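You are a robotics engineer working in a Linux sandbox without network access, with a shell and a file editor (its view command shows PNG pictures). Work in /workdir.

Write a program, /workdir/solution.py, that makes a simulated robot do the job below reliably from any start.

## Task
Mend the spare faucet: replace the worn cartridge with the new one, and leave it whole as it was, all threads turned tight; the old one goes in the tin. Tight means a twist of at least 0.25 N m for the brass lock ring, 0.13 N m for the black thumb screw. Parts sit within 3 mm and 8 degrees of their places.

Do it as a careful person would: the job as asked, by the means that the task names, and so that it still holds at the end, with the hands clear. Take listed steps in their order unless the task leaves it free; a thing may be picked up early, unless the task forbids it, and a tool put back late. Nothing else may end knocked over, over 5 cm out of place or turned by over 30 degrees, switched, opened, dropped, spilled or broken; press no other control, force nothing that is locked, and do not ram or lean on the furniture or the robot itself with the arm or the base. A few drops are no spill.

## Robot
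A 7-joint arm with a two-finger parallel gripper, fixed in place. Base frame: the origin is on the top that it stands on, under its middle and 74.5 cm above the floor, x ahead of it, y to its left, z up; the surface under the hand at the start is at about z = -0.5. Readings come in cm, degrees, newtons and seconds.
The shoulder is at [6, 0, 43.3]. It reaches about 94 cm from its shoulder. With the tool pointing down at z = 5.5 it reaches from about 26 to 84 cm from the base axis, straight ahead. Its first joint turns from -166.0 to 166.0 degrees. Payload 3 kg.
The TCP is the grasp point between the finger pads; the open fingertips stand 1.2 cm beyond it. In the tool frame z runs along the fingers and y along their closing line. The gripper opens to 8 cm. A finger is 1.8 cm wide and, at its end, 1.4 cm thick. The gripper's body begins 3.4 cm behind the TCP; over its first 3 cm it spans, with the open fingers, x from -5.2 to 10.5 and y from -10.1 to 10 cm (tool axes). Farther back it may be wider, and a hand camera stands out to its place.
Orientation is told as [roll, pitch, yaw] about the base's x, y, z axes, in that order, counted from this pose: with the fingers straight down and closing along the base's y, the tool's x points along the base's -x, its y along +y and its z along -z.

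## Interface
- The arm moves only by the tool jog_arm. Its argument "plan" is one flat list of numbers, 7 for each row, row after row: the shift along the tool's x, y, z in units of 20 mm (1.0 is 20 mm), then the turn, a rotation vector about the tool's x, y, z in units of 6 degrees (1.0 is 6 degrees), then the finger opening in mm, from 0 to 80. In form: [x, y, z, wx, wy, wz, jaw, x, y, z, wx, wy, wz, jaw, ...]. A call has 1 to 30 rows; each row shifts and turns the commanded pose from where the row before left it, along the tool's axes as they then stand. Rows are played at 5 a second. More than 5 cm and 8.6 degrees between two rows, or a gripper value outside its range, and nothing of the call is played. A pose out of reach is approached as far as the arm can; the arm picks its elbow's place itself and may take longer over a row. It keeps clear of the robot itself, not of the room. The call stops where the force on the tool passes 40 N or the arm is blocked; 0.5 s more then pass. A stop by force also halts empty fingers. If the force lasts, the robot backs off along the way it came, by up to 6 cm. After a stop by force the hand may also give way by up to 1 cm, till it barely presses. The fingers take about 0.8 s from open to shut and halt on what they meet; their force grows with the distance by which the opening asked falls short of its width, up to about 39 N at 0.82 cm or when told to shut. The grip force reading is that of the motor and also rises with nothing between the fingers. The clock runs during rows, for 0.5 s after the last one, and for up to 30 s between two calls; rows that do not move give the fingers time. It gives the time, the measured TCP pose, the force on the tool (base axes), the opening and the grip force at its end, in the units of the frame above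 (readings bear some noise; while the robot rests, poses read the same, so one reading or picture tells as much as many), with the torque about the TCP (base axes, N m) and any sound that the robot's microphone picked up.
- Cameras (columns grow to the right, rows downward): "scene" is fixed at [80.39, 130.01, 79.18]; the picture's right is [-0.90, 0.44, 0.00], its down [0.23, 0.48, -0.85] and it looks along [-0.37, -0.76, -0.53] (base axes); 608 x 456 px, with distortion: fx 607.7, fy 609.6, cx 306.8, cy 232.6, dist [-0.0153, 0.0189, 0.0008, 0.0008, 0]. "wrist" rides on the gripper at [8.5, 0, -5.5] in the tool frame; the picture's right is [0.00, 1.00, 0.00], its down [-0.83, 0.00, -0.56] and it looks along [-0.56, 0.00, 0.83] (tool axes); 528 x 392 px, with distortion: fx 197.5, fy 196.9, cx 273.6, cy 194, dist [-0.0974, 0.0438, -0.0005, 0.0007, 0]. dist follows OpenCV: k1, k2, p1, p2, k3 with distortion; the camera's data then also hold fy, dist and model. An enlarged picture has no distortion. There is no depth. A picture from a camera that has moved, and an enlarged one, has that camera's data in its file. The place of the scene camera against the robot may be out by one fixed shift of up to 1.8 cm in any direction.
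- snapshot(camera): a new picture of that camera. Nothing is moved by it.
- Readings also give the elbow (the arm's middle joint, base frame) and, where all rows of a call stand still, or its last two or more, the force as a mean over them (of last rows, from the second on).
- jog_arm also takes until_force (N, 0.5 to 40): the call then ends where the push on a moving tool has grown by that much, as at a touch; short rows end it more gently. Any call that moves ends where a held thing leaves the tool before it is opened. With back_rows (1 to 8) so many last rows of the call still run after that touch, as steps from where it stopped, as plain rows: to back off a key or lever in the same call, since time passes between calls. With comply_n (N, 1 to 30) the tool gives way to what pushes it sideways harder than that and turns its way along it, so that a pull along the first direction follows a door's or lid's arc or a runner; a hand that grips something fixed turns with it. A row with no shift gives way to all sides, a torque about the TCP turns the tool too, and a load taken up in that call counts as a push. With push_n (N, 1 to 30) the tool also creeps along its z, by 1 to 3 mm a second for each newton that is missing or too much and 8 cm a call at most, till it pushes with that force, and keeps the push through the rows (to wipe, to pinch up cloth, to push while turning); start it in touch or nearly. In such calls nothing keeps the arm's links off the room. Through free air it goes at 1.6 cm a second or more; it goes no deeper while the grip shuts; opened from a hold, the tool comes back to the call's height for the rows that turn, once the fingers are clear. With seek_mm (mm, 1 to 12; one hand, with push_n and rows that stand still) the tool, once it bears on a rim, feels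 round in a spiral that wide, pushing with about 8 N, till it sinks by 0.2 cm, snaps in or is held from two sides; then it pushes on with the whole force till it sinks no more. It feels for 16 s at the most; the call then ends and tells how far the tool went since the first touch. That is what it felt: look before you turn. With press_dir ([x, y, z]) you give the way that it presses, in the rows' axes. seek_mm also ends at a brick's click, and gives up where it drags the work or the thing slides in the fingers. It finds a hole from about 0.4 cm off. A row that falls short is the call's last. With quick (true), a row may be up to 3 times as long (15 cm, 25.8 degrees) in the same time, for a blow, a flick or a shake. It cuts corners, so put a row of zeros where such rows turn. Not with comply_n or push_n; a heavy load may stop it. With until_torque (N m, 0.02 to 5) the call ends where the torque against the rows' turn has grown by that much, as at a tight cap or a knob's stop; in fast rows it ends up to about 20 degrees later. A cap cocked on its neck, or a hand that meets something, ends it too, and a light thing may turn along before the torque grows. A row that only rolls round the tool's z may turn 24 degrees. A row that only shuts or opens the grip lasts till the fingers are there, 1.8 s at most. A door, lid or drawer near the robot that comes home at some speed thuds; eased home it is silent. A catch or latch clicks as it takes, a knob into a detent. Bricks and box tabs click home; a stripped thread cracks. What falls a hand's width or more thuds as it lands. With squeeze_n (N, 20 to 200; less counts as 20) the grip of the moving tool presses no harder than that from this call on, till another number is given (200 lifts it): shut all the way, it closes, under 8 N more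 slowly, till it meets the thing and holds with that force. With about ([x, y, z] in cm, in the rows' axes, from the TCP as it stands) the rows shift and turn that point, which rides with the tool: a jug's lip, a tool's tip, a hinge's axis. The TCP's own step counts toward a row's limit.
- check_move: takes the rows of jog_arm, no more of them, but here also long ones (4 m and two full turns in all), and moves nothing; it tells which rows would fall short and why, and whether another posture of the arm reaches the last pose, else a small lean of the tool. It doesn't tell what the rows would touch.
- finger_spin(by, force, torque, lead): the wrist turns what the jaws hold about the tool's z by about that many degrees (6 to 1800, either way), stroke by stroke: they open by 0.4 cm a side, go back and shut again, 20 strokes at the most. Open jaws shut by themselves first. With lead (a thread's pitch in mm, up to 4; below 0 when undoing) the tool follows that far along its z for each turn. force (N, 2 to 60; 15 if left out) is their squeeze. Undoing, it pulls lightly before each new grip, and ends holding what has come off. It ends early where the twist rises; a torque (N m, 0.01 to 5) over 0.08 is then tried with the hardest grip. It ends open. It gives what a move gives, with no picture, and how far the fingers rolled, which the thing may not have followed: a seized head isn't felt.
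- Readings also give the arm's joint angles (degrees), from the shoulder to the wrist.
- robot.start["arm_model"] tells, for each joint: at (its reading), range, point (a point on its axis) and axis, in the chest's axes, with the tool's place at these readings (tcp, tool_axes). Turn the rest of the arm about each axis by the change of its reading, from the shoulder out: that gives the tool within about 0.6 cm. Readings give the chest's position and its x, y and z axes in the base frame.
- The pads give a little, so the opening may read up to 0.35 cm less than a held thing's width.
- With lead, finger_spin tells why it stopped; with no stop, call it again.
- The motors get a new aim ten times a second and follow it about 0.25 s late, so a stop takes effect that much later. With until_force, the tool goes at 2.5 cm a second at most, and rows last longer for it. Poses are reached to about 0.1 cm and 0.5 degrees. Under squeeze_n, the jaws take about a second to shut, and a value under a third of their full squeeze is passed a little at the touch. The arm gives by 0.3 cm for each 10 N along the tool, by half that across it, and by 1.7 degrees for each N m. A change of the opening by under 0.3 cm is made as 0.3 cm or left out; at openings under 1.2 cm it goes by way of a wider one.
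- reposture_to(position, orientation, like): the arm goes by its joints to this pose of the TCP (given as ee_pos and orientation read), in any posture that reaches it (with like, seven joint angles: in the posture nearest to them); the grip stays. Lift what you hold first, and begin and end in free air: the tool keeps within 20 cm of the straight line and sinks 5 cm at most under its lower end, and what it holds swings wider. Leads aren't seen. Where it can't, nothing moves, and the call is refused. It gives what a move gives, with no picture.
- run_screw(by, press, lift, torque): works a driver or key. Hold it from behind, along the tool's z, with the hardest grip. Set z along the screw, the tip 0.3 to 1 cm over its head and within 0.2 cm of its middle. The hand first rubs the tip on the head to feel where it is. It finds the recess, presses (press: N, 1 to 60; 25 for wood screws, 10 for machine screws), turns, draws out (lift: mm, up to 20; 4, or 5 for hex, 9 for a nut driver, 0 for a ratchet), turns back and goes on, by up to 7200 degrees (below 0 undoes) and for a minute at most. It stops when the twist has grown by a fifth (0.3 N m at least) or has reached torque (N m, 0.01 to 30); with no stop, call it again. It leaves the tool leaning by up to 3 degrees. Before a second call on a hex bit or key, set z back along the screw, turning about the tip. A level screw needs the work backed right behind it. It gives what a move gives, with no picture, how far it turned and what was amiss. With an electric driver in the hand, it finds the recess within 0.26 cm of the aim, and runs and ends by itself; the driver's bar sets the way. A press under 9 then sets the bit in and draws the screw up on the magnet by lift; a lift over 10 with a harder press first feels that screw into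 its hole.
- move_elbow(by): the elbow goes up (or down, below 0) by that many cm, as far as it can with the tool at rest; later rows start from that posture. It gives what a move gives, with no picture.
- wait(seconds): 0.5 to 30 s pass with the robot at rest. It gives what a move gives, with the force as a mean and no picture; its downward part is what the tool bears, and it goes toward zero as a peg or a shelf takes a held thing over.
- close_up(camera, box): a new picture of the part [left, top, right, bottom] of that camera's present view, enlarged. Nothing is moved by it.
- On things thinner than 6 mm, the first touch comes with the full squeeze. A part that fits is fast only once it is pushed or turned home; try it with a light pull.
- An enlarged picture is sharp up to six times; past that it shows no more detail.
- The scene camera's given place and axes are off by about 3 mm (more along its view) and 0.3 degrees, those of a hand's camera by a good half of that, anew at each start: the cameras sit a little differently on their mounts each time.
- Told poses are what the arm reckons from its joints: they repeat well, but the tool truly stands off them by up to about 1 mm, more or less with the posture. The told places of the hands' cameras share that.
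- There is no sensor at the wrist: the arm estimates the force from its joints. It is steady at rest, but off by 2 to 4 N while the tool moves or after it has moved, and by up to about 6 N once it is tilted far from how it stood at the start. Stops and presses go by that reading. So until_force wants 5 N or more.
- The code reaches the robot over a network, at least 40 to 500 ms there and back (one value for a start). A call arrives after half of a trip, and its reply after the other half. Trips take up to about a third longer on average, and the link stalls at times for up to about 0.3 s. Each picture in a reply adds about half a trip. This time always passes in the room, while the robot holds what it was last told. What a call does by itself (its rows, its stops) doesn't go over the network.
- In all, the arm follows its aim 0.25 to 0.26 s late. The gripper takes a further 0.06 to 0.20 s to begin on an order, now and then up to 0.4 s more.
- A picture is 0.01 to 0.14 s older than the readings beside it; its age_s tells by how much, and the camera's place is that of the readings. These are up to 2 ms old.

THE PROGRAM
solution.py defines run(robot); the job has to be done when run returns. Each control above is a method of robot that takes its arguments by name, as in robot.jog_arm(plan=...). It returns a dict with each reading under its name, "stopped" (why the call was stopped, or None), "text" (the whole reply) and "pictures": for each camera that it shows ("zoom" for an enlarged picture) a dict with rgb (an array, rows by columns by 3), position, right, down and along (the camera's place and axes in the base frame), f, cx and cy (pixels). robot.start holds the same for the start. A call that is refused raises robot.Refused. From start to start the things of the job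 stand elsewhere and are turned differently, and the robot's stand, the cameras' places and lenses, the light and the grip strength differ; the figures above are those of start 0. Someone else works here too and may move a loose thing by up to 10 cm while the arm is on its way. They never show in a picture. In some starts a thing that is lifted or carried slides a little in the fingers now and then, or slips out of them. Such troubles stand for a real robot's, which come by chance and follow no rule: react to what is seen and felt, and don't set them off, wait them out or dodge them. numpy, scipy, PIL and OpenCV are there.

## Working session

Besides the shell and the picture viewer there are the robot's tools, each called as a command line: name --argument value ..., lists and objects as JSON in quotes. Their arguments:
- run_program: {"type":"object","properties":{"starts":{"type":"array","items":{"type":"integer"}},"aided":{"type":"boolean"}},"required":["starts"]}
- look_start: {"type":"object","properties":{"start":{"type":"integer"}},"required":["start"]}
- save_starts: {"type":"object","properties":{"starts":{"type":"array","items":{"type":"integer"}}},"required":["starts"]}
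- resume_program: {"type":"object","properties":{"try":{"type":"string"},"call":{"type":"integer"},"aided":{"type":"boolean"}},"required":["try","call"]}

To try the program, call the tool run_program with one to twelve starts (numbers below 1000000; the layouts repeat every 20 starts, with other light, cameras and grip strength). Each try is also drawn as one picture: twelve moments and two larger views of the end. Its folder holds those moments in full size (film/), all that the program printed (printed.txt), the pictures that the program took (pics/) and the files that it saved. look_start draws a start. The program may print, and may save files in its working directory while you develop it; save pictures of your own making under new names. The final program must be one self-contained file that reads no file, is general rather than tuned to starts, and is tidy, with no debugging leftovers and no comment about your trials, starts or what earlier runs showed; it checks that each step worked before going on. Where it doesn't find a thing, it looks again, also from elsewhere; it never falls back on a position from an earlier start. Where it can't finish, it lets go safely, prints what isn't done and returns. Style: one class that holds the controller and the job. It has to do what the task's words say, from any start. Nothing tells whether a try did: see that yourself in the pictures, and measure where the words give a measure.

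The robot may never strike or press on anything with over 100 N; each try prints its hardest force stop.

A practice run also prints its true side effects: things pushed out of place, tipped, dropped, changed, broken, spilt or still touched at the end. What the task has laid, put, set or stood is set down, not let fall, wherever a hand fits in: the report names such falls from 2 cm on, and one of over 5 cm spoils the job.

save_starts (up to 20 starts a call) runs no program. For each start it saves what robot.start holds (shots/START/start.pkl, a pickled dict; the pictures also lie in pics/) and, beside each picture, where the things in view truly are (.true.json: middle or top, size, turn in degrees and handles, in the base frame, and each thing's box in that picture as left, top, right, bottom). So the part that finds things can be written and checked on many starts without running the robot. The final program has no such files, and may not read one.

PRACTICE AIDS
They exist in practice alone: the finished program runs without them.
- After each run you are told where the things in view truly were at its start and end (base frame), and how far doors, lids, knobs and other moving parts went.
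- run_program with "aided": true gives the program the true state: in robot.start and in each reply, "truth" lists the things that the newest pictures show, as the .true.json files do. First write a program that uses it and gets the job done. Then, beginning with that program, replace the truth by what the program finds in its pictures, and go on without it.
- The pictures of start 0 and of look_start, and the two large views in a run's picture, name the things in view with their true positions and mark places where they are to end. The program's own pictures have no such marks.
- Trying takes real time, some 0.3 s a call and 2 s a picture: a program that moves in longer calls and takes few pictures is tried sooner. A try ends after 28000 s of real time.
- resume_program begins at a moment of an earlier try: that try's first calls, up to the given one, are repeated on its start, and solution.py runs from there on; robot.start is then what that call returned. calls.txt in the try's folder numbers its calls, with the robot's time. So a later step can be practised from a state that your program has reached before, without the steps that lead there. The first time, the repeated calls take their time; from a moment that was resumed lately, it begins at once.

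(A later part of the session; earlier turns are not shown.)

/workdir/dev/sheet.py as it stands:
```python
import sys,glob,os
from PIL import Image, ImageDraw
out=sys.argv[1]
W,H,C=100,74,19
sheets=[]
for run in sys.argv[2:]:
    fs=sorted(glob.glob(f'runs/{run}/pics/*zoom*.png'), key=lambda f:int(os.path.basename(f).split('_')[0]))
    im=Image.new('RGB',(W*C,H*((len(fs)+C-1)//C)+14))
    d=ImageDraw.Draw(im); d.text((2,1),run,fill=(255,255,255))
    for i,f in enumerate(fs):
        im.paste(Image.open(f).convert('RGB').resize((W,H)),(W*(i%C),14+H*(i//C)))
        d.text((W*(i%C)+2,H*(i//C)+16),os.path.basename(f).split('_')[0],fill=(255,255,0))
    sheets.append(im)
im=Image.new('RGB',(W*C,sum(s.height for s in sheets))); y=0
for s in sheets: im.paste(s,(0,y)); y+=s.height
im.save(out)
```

View /workdir/m1.png

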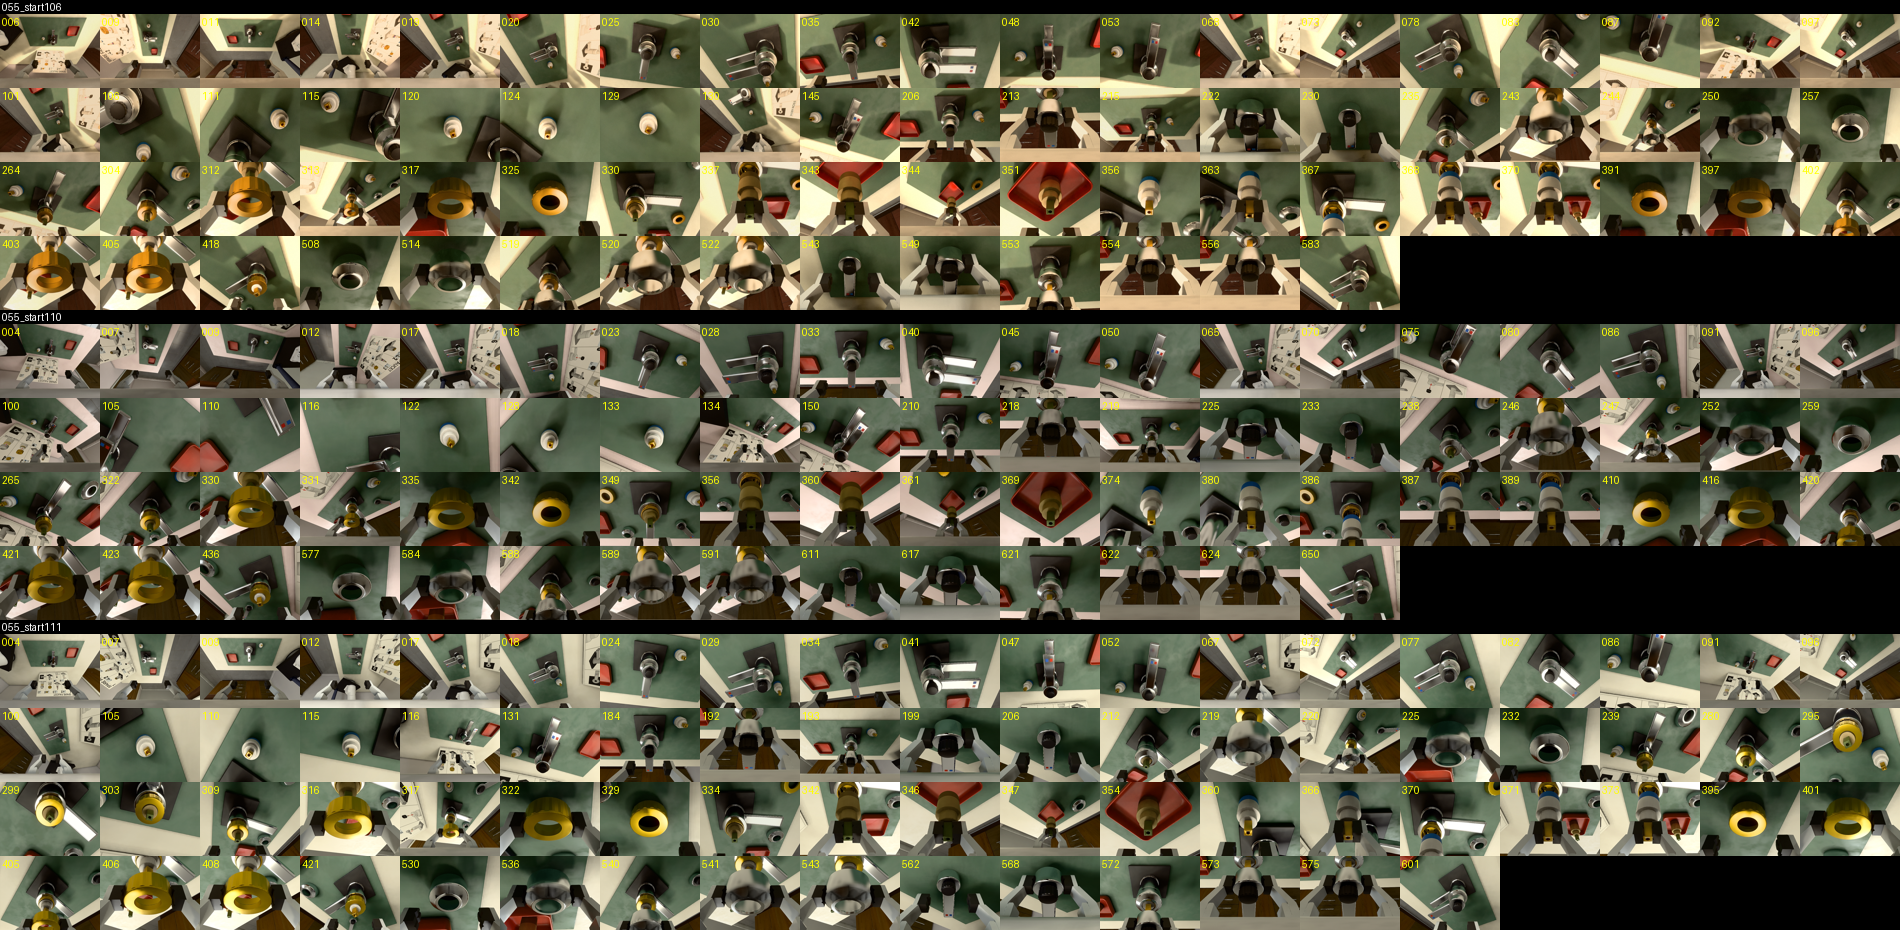

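run_program --starts '[112,113,114,115,116,117,118,119,120,121,122,123]'

```text
start 112: the program ran to its end; ended at 1095 s after 678 calls; force stops 0; side effects: none; picture: runs/056_start112/film.png
truly, at the start (base frame, cm): new cartridge middle [17.0, 26.5, 3.7], turned -163.0 degrees; tap lever middle [16.2, 44.2, 13.0], turned -101.0 degrees; chrome dome middle [19.4, 43.6, 10.2], turned -101.0 degrees; black thumb screw middle [19.4, 43.6, 13.7], turned -38.0 degrees; scrap top [14.3, 65.0, 0.6], turned -101.0 degrees; spare faucet middle [16.4, 44.2, 5.1], turned -101.0 degrees; tap parts board middle [14.2, 44.6, -0.2], turned -101.0 degrees
truly, at the end (base frame, cm): tap lever middle [16.2, 44.1, 13.1], turned -98.0 degrees; chrome dome middle [19.4, 43.6, 10.2], turned -102.0 degrees; black thumb screw middle [19.4, 43.6, 13.6], turned -85.0 degrees; worn cartridge middle [14.2, 65.0, 4.1], turned -55.0 degrees; scrap top [14.2, 65.0, 0.6], turned -101.0 degrees; spare faucet middle [16.4, 44.2, 5.1], turned -102.0 degrees; tap parts board middle [14.2, 44.7, -0.2], turned -101.0 degrees; tap leaflet middle [40.1, 34.8, 12.4], turned -97.0 degrees; tin middle [14.2, 65.0, 1.5], turned -101.0 degrees
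The faucet is mended.

start 113: the program ran to its end; ended at 1166 s after 680 calls; force stops 1, the hardest at 40 N; side effects: none; picture: runs/056_start113/film.png
truly, at the start (base frame, cm): new cartridge middle [32.0, 13.5, 3.9], turned -140.0 degrees; tap lever middle [42.6, 27.5, 13.3], turned -142.0 degrees; chrome dome middle [44.6, 24.9, 10.5], turned -142.0 degrees; black thumb screw middle [44.6, 24.9, 14.0], turned -70.0 degrees; scrap top [55.6, 45.1, 0.8], turned -142.0 degrees; tap leaflet middle [53.3, 1.8, 13.4], turned -137.0 degrees
truly, at the end (base frame, cm): tap lever middle [42.7, 27.3, 13.4], turned -142.0 degrees; chrome dome middle [44.6, 24.7, 10.5], turned 140.0 degrees; black thumb screw middle [44.6, 24.7, 13.9], turned -87.0 degrees; worn cartridge middle [55.8, 45.2, 4.3], turned -98.0 degrees; scrap top [55.6, 45.1, 0.8], turned -142.0 degrees; spare faucet middle [42.9, 27.2, 5.3], turned -145.0 degrees; tap parts board middle [41.4, 29.1, -0.1], turned -142.0 degrees; tap leaflet middle [53.3, 1.8, 13.4], turned -137.0 degrees; tin middle [55.6, 45.1, 1.8], turned -142.0 degrees
The faucet is mended.

start 114: the program ran to its end; ended at 1246 s after 650 calls; force stops 1, the hardest at 48 N; side effects: none; picture: runs/056_start114/film.png
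truly, at the start (base frame, cm): new cartridge middle [46.0, 16.6, 3.7], turned -3.0 degrees; tap lever middle [54.0, 21.9, 13.1], turned -145.0 degrees; chrome dome middle [55.9, 19.3, 10.3], turned -145.0 degrees; black thumb screw middle [55.9, 19.3, 13.8], turned 174.0 degrees; scrap top [68.2, 39.0, 0.6], turned -145.0 degrees
truly, at the end (base frame, cm): tap lever middle [54.0, 21.6, 13.2], turned -141.0 degrees; chrome dome middle [56.0, 19.1, 10.3], turned -145.0 degrees; black thumb screw middle [56.0, 19.1, 13.7], turned 14.0 degrees; worn cartridge middle [68.1, 38.7, 4.1], turned -99.0 degrees; scrap top [68.2, 39.0, 0.6], turned -145.0 degrees; spare faucet middle [54.2, 21.6, 5.2], turned -145.0 degrees; tap parts board middle [52.9, 23.6, -0.2], turned -145.0 degrees; tap leaflet middle [69.1, -2.4, 13.7], turned -154.0 degrees; tin middle [68.2, 39.0, 1.5], turned -145.0 degrees
The faucet is mended.

start 115: the program ran to its end; ended at 1165 s after 666 calls; force stops 0; side effects: none; picture: runs/056_start115/film.png
truly, at the start (base frame, cm): new cartridge middle [53.3, 7.5, 4.0], turned 175.0 degrees; tap lever middle [56.4, 21.3, 13.3], turned -148.0 degrees; chrome dome middle [58.1, 18.6, 10.5], turned -148.0 degrees; black thumb screw middle [58.1, 18.6, 13.8], turned -148.0 degrees; scrap top [70.9, 37.4, 1.0], turned -148.0 degrees; spare faucet middle [56.5, 21.2, 5.4], turned -148.0 degrees; tap parts board middle [55.3, 23.0, 0.2], turned -148.0 degrees
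truly, at the end (base frame, cm): tap lever middle [56.3, 21.0, 13.3], turned -145.0 degrees; chrome dome middle [58.1, 18.4, 10.5], turned -152.0 degrees; black thumb screw middle [58.1, 18.4, 13.8], turned -96.0 degrees; worn cartridge middle [70.8, 37.1, 4.4], turned -101.0 degrees; scrap top [70.9, 37.4, 1.0], turned -148.0 degrees; spare faucet middle [56.6, 21.0, 5.4], turned -149.0 degrees; tap parts board middle [55.3, 23.0, 0.2], turned -148.0 degrees; tap leaflet middle [68.0, -4.6, 12.9], turned -153.0 degrees; tin middle [70.9, 37.4, 1.9], turned -148.0 degrees
The faucet is mended.

start 116: the program ran to its end; ended at 1262 s after 786 calls; force stops 0; side effects: none; picture: runs/056_start116/film.png
truly, at the start (base frame, cm): new cartridge middle [35.9, 17.4, 3.9], turned 116.0 degrees; tap lever middle [48.7, 34.4, 13.6], turned -132.0 degrees; chrome dome middle [51.1, 32.2, 10.7], turned -132.0 degrees; black thumb screw middle [51.1, 32.2, 14.2], turned 2.0 degrees; scrap top [57.9, 53.7, 0.7], turned -132.0 degrees; spare faucet middle [48.8, 34.3, 5.4], turned -132.0 degrees; tap parts board middle [47.1, 35.8, -0.1], turned -132.0 degrees
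truly, at the end (base frame, cm): tap lever middle [48.8, 34.6, 13.6], turned -134.0 degrees; chrome dome middle [51.2, 32.2, 10.7], turned -133.0 degrees; black thumb screw middle [51.2, 32.2, 14.1], turned -55.0 degrees; worn cartridge middle [58.1, 53.8, 4.3], turned -86.0 degrees; scrap top [58.0, 53.7, 0.7], turned -132.0 degrees; spare faucet middle [48.9, 34.4, 5.4], turned -133.0 degrees; tap parts board middle [47.2, 35.9, -0.1], turned -132.0 degrees; tap leaflet middle [71.1, 13.5, 13.7], turned -141.0 degrees; tin middle [58.0, 53.7, 1.7], turned -132.0 degrees
The faucet is mended.

start 117: the program ran to its end; ended at 1227 s after 764 calls; force stops 0; side effects: none; picture: runs/056_start117/film.png
truly, at the start (base frame, cm): new cartridge middle [45.5, 23.4, 3.5], turned 94.0 degrees; tap lever middle [55.2, 26.4, 12.9], turned -147.0 degrees; chrome dome middle [57.0, 23.7, 10.1], turned -147.0 degrees; black thumb screw middle [57.0, 23.7, 13.6], turned -128.0 degrees; scrap top [69.2, 42.5, 0.4], turned -147.0 degrees; tap parts board middle [54.2, 28.1, -0.4], turned -147.0 degrees; spare faucet middle [55.3, 26.3, 4.9], turned -147.0 degrees
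truly, at the end (base frame, cm): tap lever middle [55.4, 26.5, 13.0], turned -147.0 degrees; chrome dome middle [57.1, 23.7, 10.1], turned -127.0 degrees; black thumb screw middle [57.1, 23.7, 13.5], turned -73.0 degrees; worn cartridge middle [69.3, 42.7, 3.9], turned -101.0 degrees; scrap top [69.2, 42.6, 0.4], turned -147.0 degrees; spare faucet middle [55.4, 26.3, 4.9], turned -147.0 degrees; tap parts board middle [54.2, 28.1, -0.4], turned -147.0 degrees; tap leaflet middle [71.9, 1.8, 12.6], turned -139.0 degrees; tin middle [69.2, 42.6, 1.3], turned -147.0 degrees
The faucet is mended.

start 118: the program ran to its end; ended at 1061 s after 621 calls; force stops 0; side effects: none; picture: runs/056_start118/film.png
truly, at the start (base frame, cm): new cartridge middle [42.4, 3.1, 3.6], turned 171.0 degrees; tap lever middle [56.0, 13.5, 13.1], turned -166.0 degrees; chrome dome middle [56.8, 10.4, 10.2], turned -166.0 degrees; black thumb screw middle [56.8, 10.4, 13.6], turned -166.0 degrees; scrap top [74.8, 24.2, 0.4], turned -166.0 degrees; tap leaflet middle [55.0, -12.9, 13.2], turned -165.0 degrees
truly, at the end (base frame, cm): tap lever middle [56.1, 13.6, 13.1], turned -168.0 degrees; chrome dome middle [56.8, 10.4, 10.2], turned -168.0 degrees; black thumb screw middle [56.8, 10.4, 13.6], turned -48.0 degrees; worn cartridge middle [74.8, 24.1, 3.9], turned -123.0 degrees; scrap top [74.8, 24.2, 0.4], turned -166.0 degrees; spare faucet middle [56.1, 13.4, 5.0], turned -167.0 degrees; tap parts board middle [55.6, 15.6, -0.4], turned -166.0 degrees; tap leaflet middle [55.0, -12.9, 13.2], turned -165.0 degrees; tin middle [74.8, 24.2, 1.3], turned -166.0 degrees
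The faucet is mended.

start 119: the program ran to its end; ended at 1875 s after 903 calls; force stops 0; side effects: none; picture: runs/056_start119/film.png
truly, at the start (base frame, cm): new cartridge middle [44.5, 25.9, 3.6], turned 103.0 degrees; tap lever middle [49.1, 40.6, 13.3], turned -133.0 degrees; chrome dome middle [51.5, 38.4, 10.3], turned -133.0 degrees; black thumb screw middle [51.5, 38.4, 13.8], turned -68.0 degrees; scrap top [58.6, 59.5, 0.5], turned -133.0 degrees
truly, at the end (base frame, cm): new cartridge middle [44.5, 25.9, 3.6], turned 103.0 degrees; tap lever middle [49.9, 40.7, 10.6], turned -135.0 degrees; brass lock ring middle [51.5, 38.4, 10.0], turned -11.0 degrees; chrome dome middle [51.5, 38.4, 10.3], turned -134.0 degrees; black thumb screw middle [34.7, 30.5, 1.3], turned -9.0 degrees; worn cartridge middle [51.5, 38.4, 9.8], turned -133.0 degrees; scrap top [58.6, 59.5, 0.5], turned -133.0 degrees; spare faucet middle [49.3, 40.5, 5.1], turned -133.0 degrees; tap parts board middle [47.6, 42.1, -0.4], turned -133.0 degrees; tap leaflet middle [69.7, 22.2, 12.4], turned -132.0 degrees; tin middle [58.6, 59.5, 1.4], turned -133.0 degrees
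Not done (the fingers met something on their way to a part): take off the dome; take off the lock ring; put the worn cartridge in the tin; fit the new cartridge; fit and tighten the lock ring; fit the dome; fit the lever; fit and tighten the thumb screw

start 120: the program ran to its end; ended at 1955 s after 1089 calls; force stops 1, the hardest at 41 N; side effects: none; picture: runs/056_start120/film.png
truly, at the start (base frame, cm): new cartridge middle [30.3, 18.6, 4.0], turned -57.0 degrees; tap lever middle [36.9, 33.5, 13.9], turned -138.0 degrees; chrome dome middle [39.1, 31.0, 10.9], turned -138.0 degrees; black thumb screw middle [39.1, 31.0, 14.4], turned -138.0 degrees; scrap top [48.4, 51.5, 0.9], turned -138.0 degrees; tap leaflet middle [51.2, 8.4, 13.4], turned -136.0 degrees; spare faucet middle [37.0, 33.3, 5.5], turned -138.0 degrees; tap parts board middle [35.6, 35.0, 0.0], turned -138.0 degrees
truly, at the end (base frame, cm): new cartridge middle [39.5, 30.4, 11.1], turned -146.0 degrees; tap lever middle [27.4, 32.5, 2.7], turned -115.0 degrees; brass lock ring middle [51.6, 40.0, 1.8], turned 146.0 degrees; chrome dome middle [20.0, 28.2, 1.0], turned -47.0 degrees; black thumb screw middle [29.9, 30.8, 3.9], turned -30.0 degrees; worn cartridge middle [49.0, 51.5, 5.0], turned -138.0 degrees; scrap top [48.7, 51.7, 1.4], turned -138.0 degrees; spare faucet middle [37.6, 33.0, 6.4], turned -145.0 degrees; tap parts board middle [35.7, 35.2, 0.9], turned -138.0 degrees; tap leaflet middle [51.2, 8.4, 13.4], turned -136.0 degrees; tin middle [48.7, 51.7, 2.4], turned -138.0 degrees
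Not done (the new part is not home): fit the new cartridge; fit and tighten the lock ring; fit the dome; fit the lever; fit and tighten the thumb screw

start 121: the program ran to its end; ended at 1365 s after 783 calls; force stops 0; side effects: none; picture: runs/056_start121/film.png
truly, at the start (base frame, cm): new cartridge middle [21.2, 30.7, 3.5], turned -32.0 degrees; tap lever middle [21.1, 47.2, 13.1], turned -101.0 degrees; chrome dome middle [24.3, 46.5, 10.2], turned -101.0 degrees; black thumb screw middle [24.3, 46.5, 13.7], turned 116.0 degrees; scrap top [19.2, 69.1, 0.3], turned -101.0 degrees; tap leaflet middle [46.1, 34.2, 13.0], turned -100.0 degrees; spare faucet middle [21.2, 47.1, 4.9], turned -101.0 degrees
truly, at the end (base frame, cm): tap lever middle [21.1, 47.4, 13.1], turned -103.0 degrees; chrome dome middle [24.4, 46.6, 10.2], turned -102.0 degrees; black thumb screw middle [24.4, 46.6, 13.6], turned 6.0 degrees; worn cartridge middle [19.2, 69.0, 3.8], turned -56.0 degrees; scrap top [19.2, 69.2, 0.3], turned -101.0 degrees; spare faucet middle [21.3, 47.2, 4.9], turned -102.0 degrees; tap parts board middle [19.1, 47.6, -0.5], turned -101.0 degrees; tap leaflet middle [46.1, 34.2, 13.0], turned -100.0 degrees; tin middle [19.2, 69.2, 1.1], turned -101.0 degrees
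The faucet is mended.

start 122: the program ran to its end; ended at 1294 s after 698 calls; force stops 0; side effects: none; picture: runs/056_start122/film.png
truly, at the start (base frame, cm): new cartridge middle [51.4, 17.2, 3.8], turned 82.0 degrees; tap lever middle [54.6, 31.7, 13.1], turned -141.0 degrees; chrome dome middle [56.6, 29.2, 10.3], turned -141.0 degrees; black thumb screw middle [56.6, 29.2, 13.6], turned -141.0 degrees; scrap top [67.6, 49.6, 0.8], turned -141.0 degrees
truly, at the end (base frame, cm): tap lever middle [54.6, 31.5, 13.1], turned -137.0 degrees; chrome dome middle [56.7, 29.2, 10.3], turned -161.0 degrees; black thumb screw middle [56.7, 29.2, 13.6], turned 24.0 degrees; worn cartridge middle [66.3, 48.7, 4.2], turned -95.0 degrees; scrap top [67.7, 49.6, 0.8], turned -141.0 degrees; spare faucet middle [54.8, 31.5, 5.2], turned -142.0 degrees; tap parts board middle [53.4, 33.3, 0.0], turned -141.0 degrees; tap leaflet middle [69.7, 10.3, 13.1], turned -140.0 degrees; tin middle [67.7, 49.6, 1.8], turned -141.0 degrees
The faucet is mended.

start 123: the program ran to its end; ended at 1203 s after 700 calls; force stops 0; side effects: none; picture: runs/056_start123/film.png
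truly, at the start (base frame, cm): new cartridge middle [25.8, 16.5, 3.7], turned -78.0 degrees; tap lever middle [43.5, 32.7, 13.3], turned -141.0 degrees; chrome dome middle [45.5, 30.2, 10.4], turned -141.0 degrees; black thumb screw middle [45.5, 30.2, 13.8], turned -36.0 degrees; scrap top [55.4, 50.1, 0.7], turned -141.0 degrees; tap leaflet middle [58.8, 7.6, 12.7], turned -131.0 degrees; spare faucet middle [43.6, 32.6, 5.2], turned -141.0 degrees
truly, at the end (base frame, cm): tap lever middle [43.6, 32.7, 13.3], turned -140.0 degrees; chrome dome middle [45.6, 30.2, 10.4], turned -143.0 degrees; black thumb screw middle [45.6, 30.2, 13.8], turned -23.0 degrees; worn cartridge middle [55.6, 50.2, 4.1], turned -96.0 degrees; scrap top [55.5, 50.1, 0.7], turned -141.0 degrees; spare faucet middle [43.7, 32.6, 5.2], turned -142.0 degrees; tap parts board middle [42.3, 34.4, -0.2], turned -141.0 degrees; tap leaflet middle [58.8, 7.6, 12.7], turned -131.0 degrees; tin middle [55.5, 50.1, 1.6], turned -141.0 degrees
The faucet is mended.
```

View /workdir/runs/056_start119/film.png

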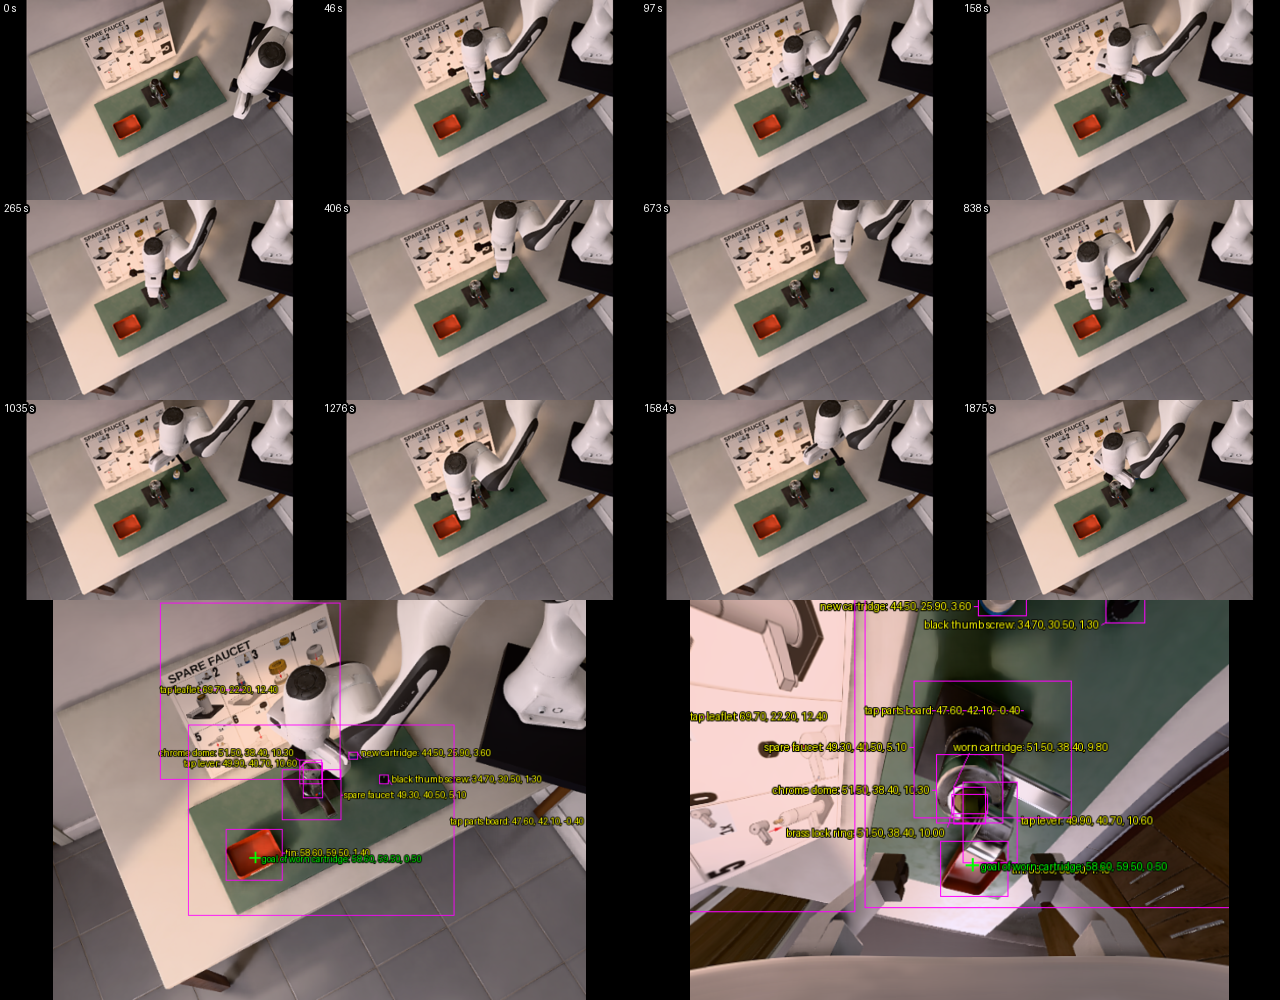

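View /workdir/runs/056_start120/film.png

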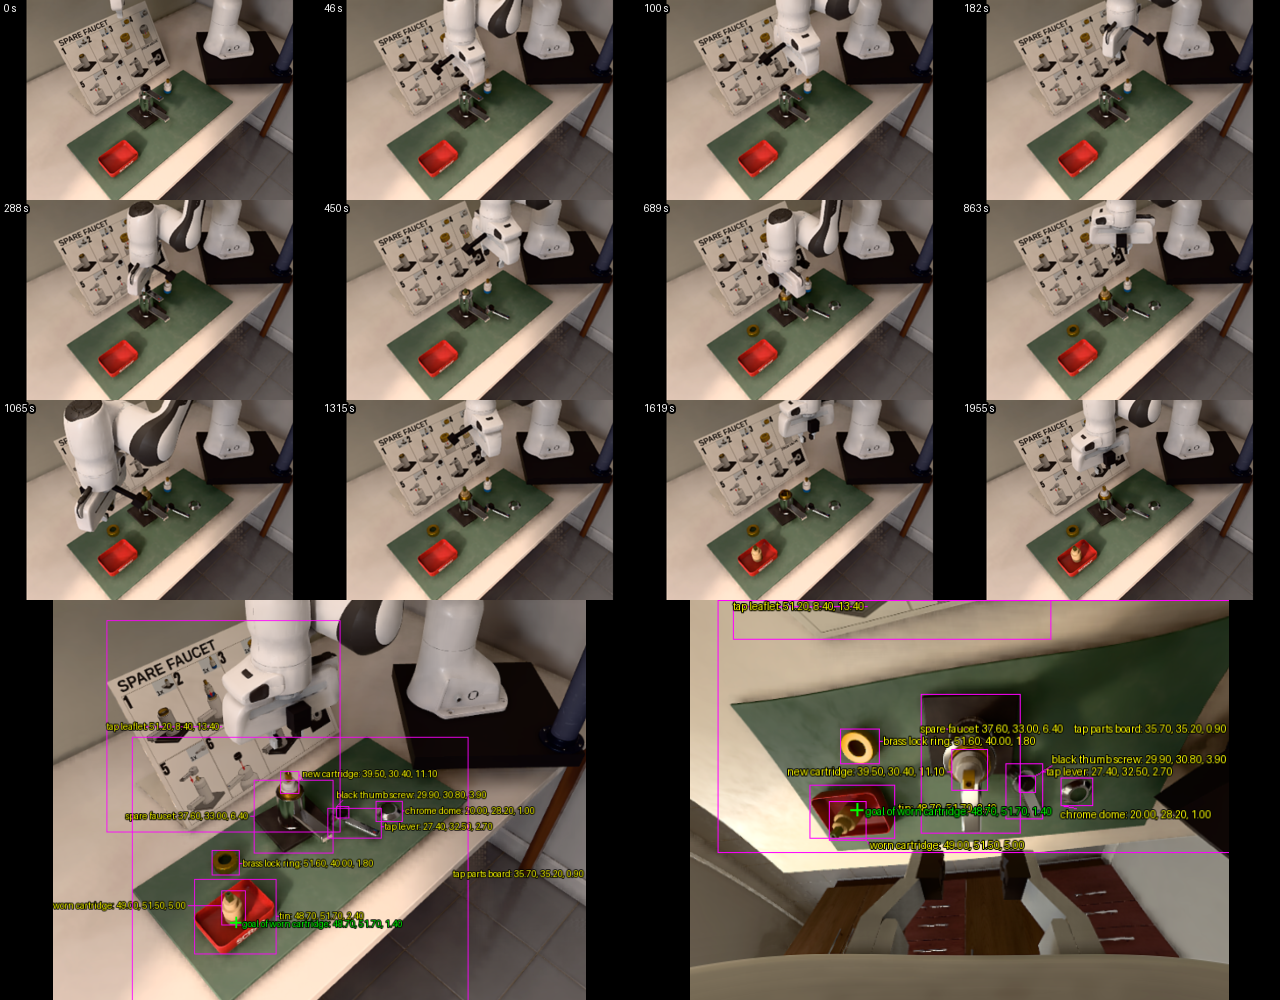

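```bash
cd /workdir; sed -i 's/^W,H,C=100,74,19/W=int(os.environ.get("W",100)); H=W*74\/\/100; C=1900\/\/W; A=int(os.environ.get("A",0)); B=int(os.environ.get("B",9999))/; s/^    im=Image.new(.RGB.,(W\*C,H/    fs=[f for f in fs if A<=int(os.path.basename(f).split("_")[0])<=B]\n&/' dev/sheet.py; W=135 A=120 python3 dev/sheet.py m1.png 056_start119; W=135 A=120 python3 dev/sheet.py m2.png 056_start120; cat dev/harness.py; cat dev/mk.py
```

```text
# ================================================================ DEV HARNESS
import pickle, traceback, time, base64, zlib, sys
NAMES = {'new cartridge': 'new', 'worn cartridge': 'worn', 'tap lever': 'lever', 'chrome dome': 'dome', 'black thumb screw': 'screw', 'brass lock ring': 'ring', 'spare faucet': 'faucet', 'scrap': 'tin', 'tap parts board': 'board'}
CENTRE = {'new': (0, 0, 3.55), 'worn': (0, 0, 3.55), 'lever': (3.27, 0, 1.35), 'dome': (0, 0, 1.38), 'screw': (0, 0, 1.17), 'ring': (0, 0, .85), 'faucet': (3.13, 0, 5.0), 'tin': (0, 0, .45)}
KEEP = ('aim', 'opening', 'lens', 'mount', 'mount_error', 'tints', 'floor', 'scale', 'furniture', 'board', 'board_size', 'tin_size', 'places', 'threaded')
LOG = open('log.txt', 'w'); PICS = []; LAST = {}; JOINTS = []
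np.set_printoptions(suppress=True, precision=2, linewidth=200)
_locate, _study = locate, study
def study(picture, *a):
    d = dict(picture); d['rgb'] = cv2.imencode('.jpg', picture['rgb'], [1, 95])[1]
    PICS.append(dict(pic=d, args=a[:2], tag='', camera='wrist')); v = _study(picture, *a); v.id = len(PICS) - 1; return v
_loose = locate_loose
def locate(*a):
    LAST['r'] = r = _locate(*a); return r
def locate_loose(views, n, solids, guesses, scatter):
    t0 = time.process_time(); r = _loose(views, n, solids, guesses, scatter); f = sys._getframe(1)
    j = f.f_locals['self']; ids = [v.id for v in views]
    PICS[ids[0]].update(tag=f'{n} {f.f_locals["carrier"]} {r[0]:.2f}', name=n, scatter=scatter, guesses=guesses, result=r, ids=ids)
    j.log('  hunch', ids[0], n, f.f_locals['carrier'], r[0], j.error(n, r[1]), f'{time.process_time() - t0:.1f}s')
    return r
class Proxy:
    def __init__(self, robot): self._r = robot; self.n = 0; self.start = robot.start; self.Refused = robot.Refused; self.job = None
    def __getattr__(self, k):
        f = getattr(self._r, k)
        def g(**a):
            j = self.job
            if k == 'jog_arm' and j and j.held() and getattr(j, 'drop_in', None) is not None:
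                rows = np.reshape(a['plan'], (-1, 7)); j.drop_in -= len(rows) * 0.2
                if j.drop_in < 0:
                    keep = max(1, int(len(rows) + j.drop_in / 0.2)); rows = np.vstack([rows, np.zeros((3, 7))])[:keep + 3]; rows[keep - 1:, 6] = 10 * j.state['width'] + 4; j.drop_in = None
                    self.n += 2; f(plan=rows.ravel().tolist()); r = dict(f(plan=[0.0] * 7)); r['stopped'] = 'the held thing left the tool'; j.log('DROP', j.held(), (inv(j.board) @ shift(*r['ee_pos']))[:3, 3]); j.dropped = j.held()
                    return r
            if self.n > CONFIG.get('most', 1e9): raise Done()
            self.n += 1; r = f(**a)
            if self.job: self.job.absorb(k, a, r)
            return r
        return g
class Done(BaseException): pass
class Dev(FaucetMender):
    def log(self, *a): print(self.robot.n, f"{self.state['clock']:.0f}s", *[round(float(v), 3) if isinstance(v, (float, np.floating)) else v for v in a], file=LOG, flush=True)
    def absorb(self, k, a, r):
        if 'elbow' in r and self.board is not None: self.elbows.append(apply(inv(self.pose('faucet')), np.array([r['elbow']]))[0, 0])
        if 'joint angles' in r: JOINTS.append((self.robot.n, k, r['joint angles'], r['elbow'], r['ee_pos'], r['orientation']))
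        if r.get('heard'): self.log('heard', r['heard'])
        if k == 'check_move' and 'fall short' in r['text']: self.log('check', r['text'][:130])
        if r.get('stopped') and "row's line" not in r['stopped']: self.log('STOP', r['stopped'][:70], r.get('the tool went since the first touch', ''), r['moment'][2], r['joint angles'][6])
        if k == 'reposture_to': self.log('elbow', self.state['joint angles'][2], r['joint angles'][2], np.subtract(r['ee_pos'], self.state['ee_pos']), r['clock'] - self.state['clock'])
        for t in r.get('truth') or []:
            n = NAMES.get(t['name'])
            if n:
                t['c'] = np.array(t.get('centre', t.get('top'))); o = self.T.get(n); self.T[n] = t
                if o is not None and n in self.places and 'hand' not in self.chain(n) and norm(o['c'] - t['c']) > 0.9: self.log('!! MOVED', n, o['c'], t['c'], t.get('tilt'), 'tool', self.tool[:3, 3])
    def error(self, n, pose):
        if n not in self.T: return ''
        t = self.T[n]; e = apply(pose, np.array([CENTRE[n]]) * self.scale)[0] - t['c']; p = {'new': 90, 'worn': 90, 'tin': 180}.get(n, 360)
        tilt = np.degrees(np.arccos(np.clip(pose[2, 2], -1, 1)))
        return f"err {e} tilt {tilt:.1f}/{t.get('tilt')}" + ('' if n in ('ring', 'dome', 'screw') else f" yaw {(heading(pose) - t['yaw'] + 90 + p / 2) % p - p / 2:.1f}")
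    def yaws(self):
        T = self.T
        if all(n in T for n in ('faucet', 'lever', 'new')): f = T['faucet']['yaw']; return f"F{f:.0f} L{(T['lever']['yaw'] - f + 180) % 360 - 180:.0f}/{T['lever']['tilt']} N{(T['new']['yaw'] - f + 45) % 90 - 45:.0f}"
    def snap(self):
        d = {k: getattr(self, k) for k in KEEP}; d['lens'] = {**self.lens, 'rgb': self.lens['rgb'].shape}; d['furniture'] = self.furniture[2:]; d['tin'] = self.solids.get('tin')
        return pickle.loads(pickle.dumps(d))
    def restore(self, d):
        vars(self).update(d); self.lens = {**self.lens, 'rgb': np.zeros(self.lens['rgb'], np.uint8)}; self.furniture = STAND + self.furniture
        self.solids = faucet_solids(self.scale)
        if d['tin']: self.solids['tin'] = d['tin']
    def look(self, *a):
        v = super().look(*a); s = self.snap(); s['furniture'] = []
        PICS[-1].update(snap=s, tool=self.tool, width=self.state['width'], truth=dict(self.T), tag='wide'); return v
    def see(self, name, scatter, guesses=None, *a):
        c = self.places[name][0]; before = self.pose(name); t0 = time.process_time(); ok = super().see(name, scatter, guesses, *a); score, pose = LAST['r']
        PICS[-1].update(tag=f'{name} {c} {score:.2f}', name=name, scatter=scatter, guesses=guesses, result=(score, pose))
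        d = inv(self.tool) @ pose @ inv(before) @ self.tool
        self.log('see' if ok else 'MISS', f'#{len(PICS) - 1}', name, c, score, self.error(name, pose), f'chg {d[:3, 3]} {rotvec(d).round(1)}' if c == 'hand' else '', f'{time.process_time() - t0:.1f}s')
        return ok
    def see_tin(self):
        ok = super().see_tin(); self.log('tin', f'#{len(PICS) - 1}', ok, ok and (self.error('tin', self.pose('tin')), self.tin_size * 2), self.T.get('tin', {}).get('size')); return ok
    def find_board(self):
        super().find_board(); t = self.T.get('board', {}); self.log('board', self.board[:2, 3], heading(self.board), self.board_size * 2, t.get('c'), t.get('yaw'), t.get('size'))
    def calibrate(self):
        super().calibrate(); self.log('CAL', self.scale, 'floor', self.floor, self.T.get('faucet', {}).get('foot_top_z'), self.error('dome', self.pose('dome')), self.mount_error[:3, 3], rotvec(self.mount_error))
    def press(self, name, *a, **k):
        h = super().press(name, *a, **k); self.log('PRESS', name, h, self.T.get(name, {}).get('tilt'), self.yaws()); return h
    def grip(self, goal, width, squeeze=200):
        name = sys._getframe(1).f_locals.get('name')
        if sys._getframe(1).f_code.co_name == 'pick': self.drop_in = CONFIG.get('drops', {}).pop(self.key, None)
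        try: super().grip(goal, width, squeeze)
        finally: self.log('grip' if sys._getframe(1).f_code.co_name == 'pick' else '  stroke', name, self.state['width'] / self.scale, self.state['grip_force'], (inv(goal) @ self.tool)[:3, 3], self.state['contact_force'], self.T.get(name, {}).get('yaw'), self.yaws())
    def pick(self, name, *a):
        r = super().pick(name, *a); self.log('  lifted' if r else 'NOGRASP', name, len(a[0]), self.state['contact_force']); return r
    def pull(self, *a):
        r = super().pull(*a); self.log('  pull' if r else '!! PULL', self.held(), self.height(self.held()), self.state['contact_force']); return r
    def shove(self, name):
        p = self.pose(name); self.log('DRAG', name, (inv(self.pose('faucet')) @ p)[:3, 3]); super().shove(name); self.log('DRAG to', (inv(self.pose('faucet')) @ self.pose(name))[:3, 3])
    def survey(self):
        super().survey(); self.log('SURVEY', self.scale, 'floor', self.floor, self.T.get('faucet', {}).get('foot_top_z'))
    def approach(self, goals, costs, lift, target=None):
        t0 = time.process_time(); i = super().approach(goals, costs, lift, target); g = goals[i]
        if len(goals) > 3: self.log('approach', len(goals), 'wrist', round(wrist_turn(g)), 'lean', round(np.degrees(np.arccos(min(1, -g[2, 2])))), 'gap', self.clearance([g], target), 'at', (inv(self.board) @ g)[:2, 3], 'r', round(radius(g)), f'{time.process_time() - t0:.1f}s')
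        return i
    def twist(self, *a):
        r = super().twist(*a); self.log('  twist', r, *a); return r
    def steer(self, goal, speed, force):
        ok = super().steer(goal, speed, force)
        if self.held(): n = self.held(); self.log('  steer', ok, 'h', self.height(n), 'off', (self.pose(n) - self.seat(n))[:2, 3], self.state['contact_force'], 'tilt', self.T.get(n, {}).get('tilt'))
        return ok
    def release(self, carrier, pose):
        n = self.held(); self.log('release', n, carrier, 'dz', self.pose(n)[2, 3] - pose[2, 3], self.state['contact_force'], 'tilt', self.T.get(n, {}).get('tilt'), self.yaws()); super().release(carrier, pose)
    def attempt(self, step, *a):
        key = ' '.join([step.__name__, *a])
        self.key = key
        if self.skip:
            if key != self.skip: return None
            self.skip = None
        self.log('====', key, 'elbow', self.elbows and np.array([min(self.elbows), max(self.elbows), self.elbows[-1]]).round()); self.elbows = []; abs(self.state['joint angles'][2]) > 50 and self.log('!! POSTURE', self.state['joint angles']); self.states[key] = (self.robot.n, self.snap())
        if key == CONFIG.get('stop'): raise Done()
        if key in CONFIG: CONFIG[key](self)
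        def logged(*a):
            try: step(*a)
            except self.troubles as e:
                self.log('!! SETBACK', e, [f.name for f in traceback.extract_tb(e.__traceback__)][1:], self.state['joint angles']); raise
        return super().attempt(logged, *a)
    def verdict(self):
        T = self.T
        if not all(n in T for n in PARTS): return
        f = T['faucet']; z0 = f['foot_top_z'][0]
        self.log('END', {n: (round(T[n]['foot_top_z'][0] - z0 - (PARTS[n].seat + 11.93 * (n == 'screw')) * float(self.scale), 2), T[n]['tilt']) for n in PARTS if n != 'worn'},
                 'lever yaw', T['lever']['yaw'] - f['yaw'], 'new yaw', (T['new']['yaw'] - f['yaw'] + 45) % 90 - 45, 'worn', T['worn']['c'] - T['tin']['c'], 'faucet', f['yaw'] - self.yaw0 if hasattr(self, 'yaw0') else '')
def run(robot):
    p = Proxy(robot)
    if 'resume' in CONFIG:
        j = Dev.__new__(Dev); j.robot = p; j.troubles = RuntimeError, LookupError, robot.Refused; j.setbacks, j.dice = 0, np.random.default_rng(0); j.threaded = set(); j.skip, blob = CONFIG['resume']; j.restore(pickle.loads(zlib.decompress(base64.b64decode(blob)))); j.read(robot.wait(seconds=0.5)); p.n = CONFIG['call'] + 1
    else: j = Dev(p); j.skip = None
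    j.T = {}; j.elbows = []; j.states = {}; p.job = j; j.absorb('', {}, robot.start)
    if 'faucet' in j.T: j.yaw0 = j.T['faucet']['yaw']
    try: j.mend()
    except Done: pass
    except Exception: j.log('CRASH', traceback.format_exc())
    finally:
        j.verdict(); pickle.dump(JOINTS, open('joints.pkl', 'wb')); pickle.dump(PICS, open('pics.pkl', 'wb')); pickle.dump(j.states, open('states.pkl', 'wb'))
CONFIG = {}
"""mk.py [stop=key] [resume=run:key] [extra=file]"""
import sys, pickle, zlib, base64
s = open('/workdir/dev/main.py').read() + open('/workdir/dev/harness.py').read()
for a in sys.argv[1:]:
    k, v = a.split('=', 1)
    if k == 'stop': s += f"CONFIG['stop'] = {v!r}\n"
    if k == 'extra': s += open(v).read()
    if k == 'resume':
        run, key = v.split(':'); n, d = pickle.load(open(f'/workdir/runs/{run}/states.pkl', 'rb'))[key]; print('resume at call', n)
        s += f"CONFIG['resume'] = {key!r}, {base64.b64encode(zlib.compress(pickle.dumps(d)))!r}\nCONFIG['call'] = {n}\n"
compile(s, 'solution.py', 'exec'); open('/workdir/solution.py', 'w').write(s)
```

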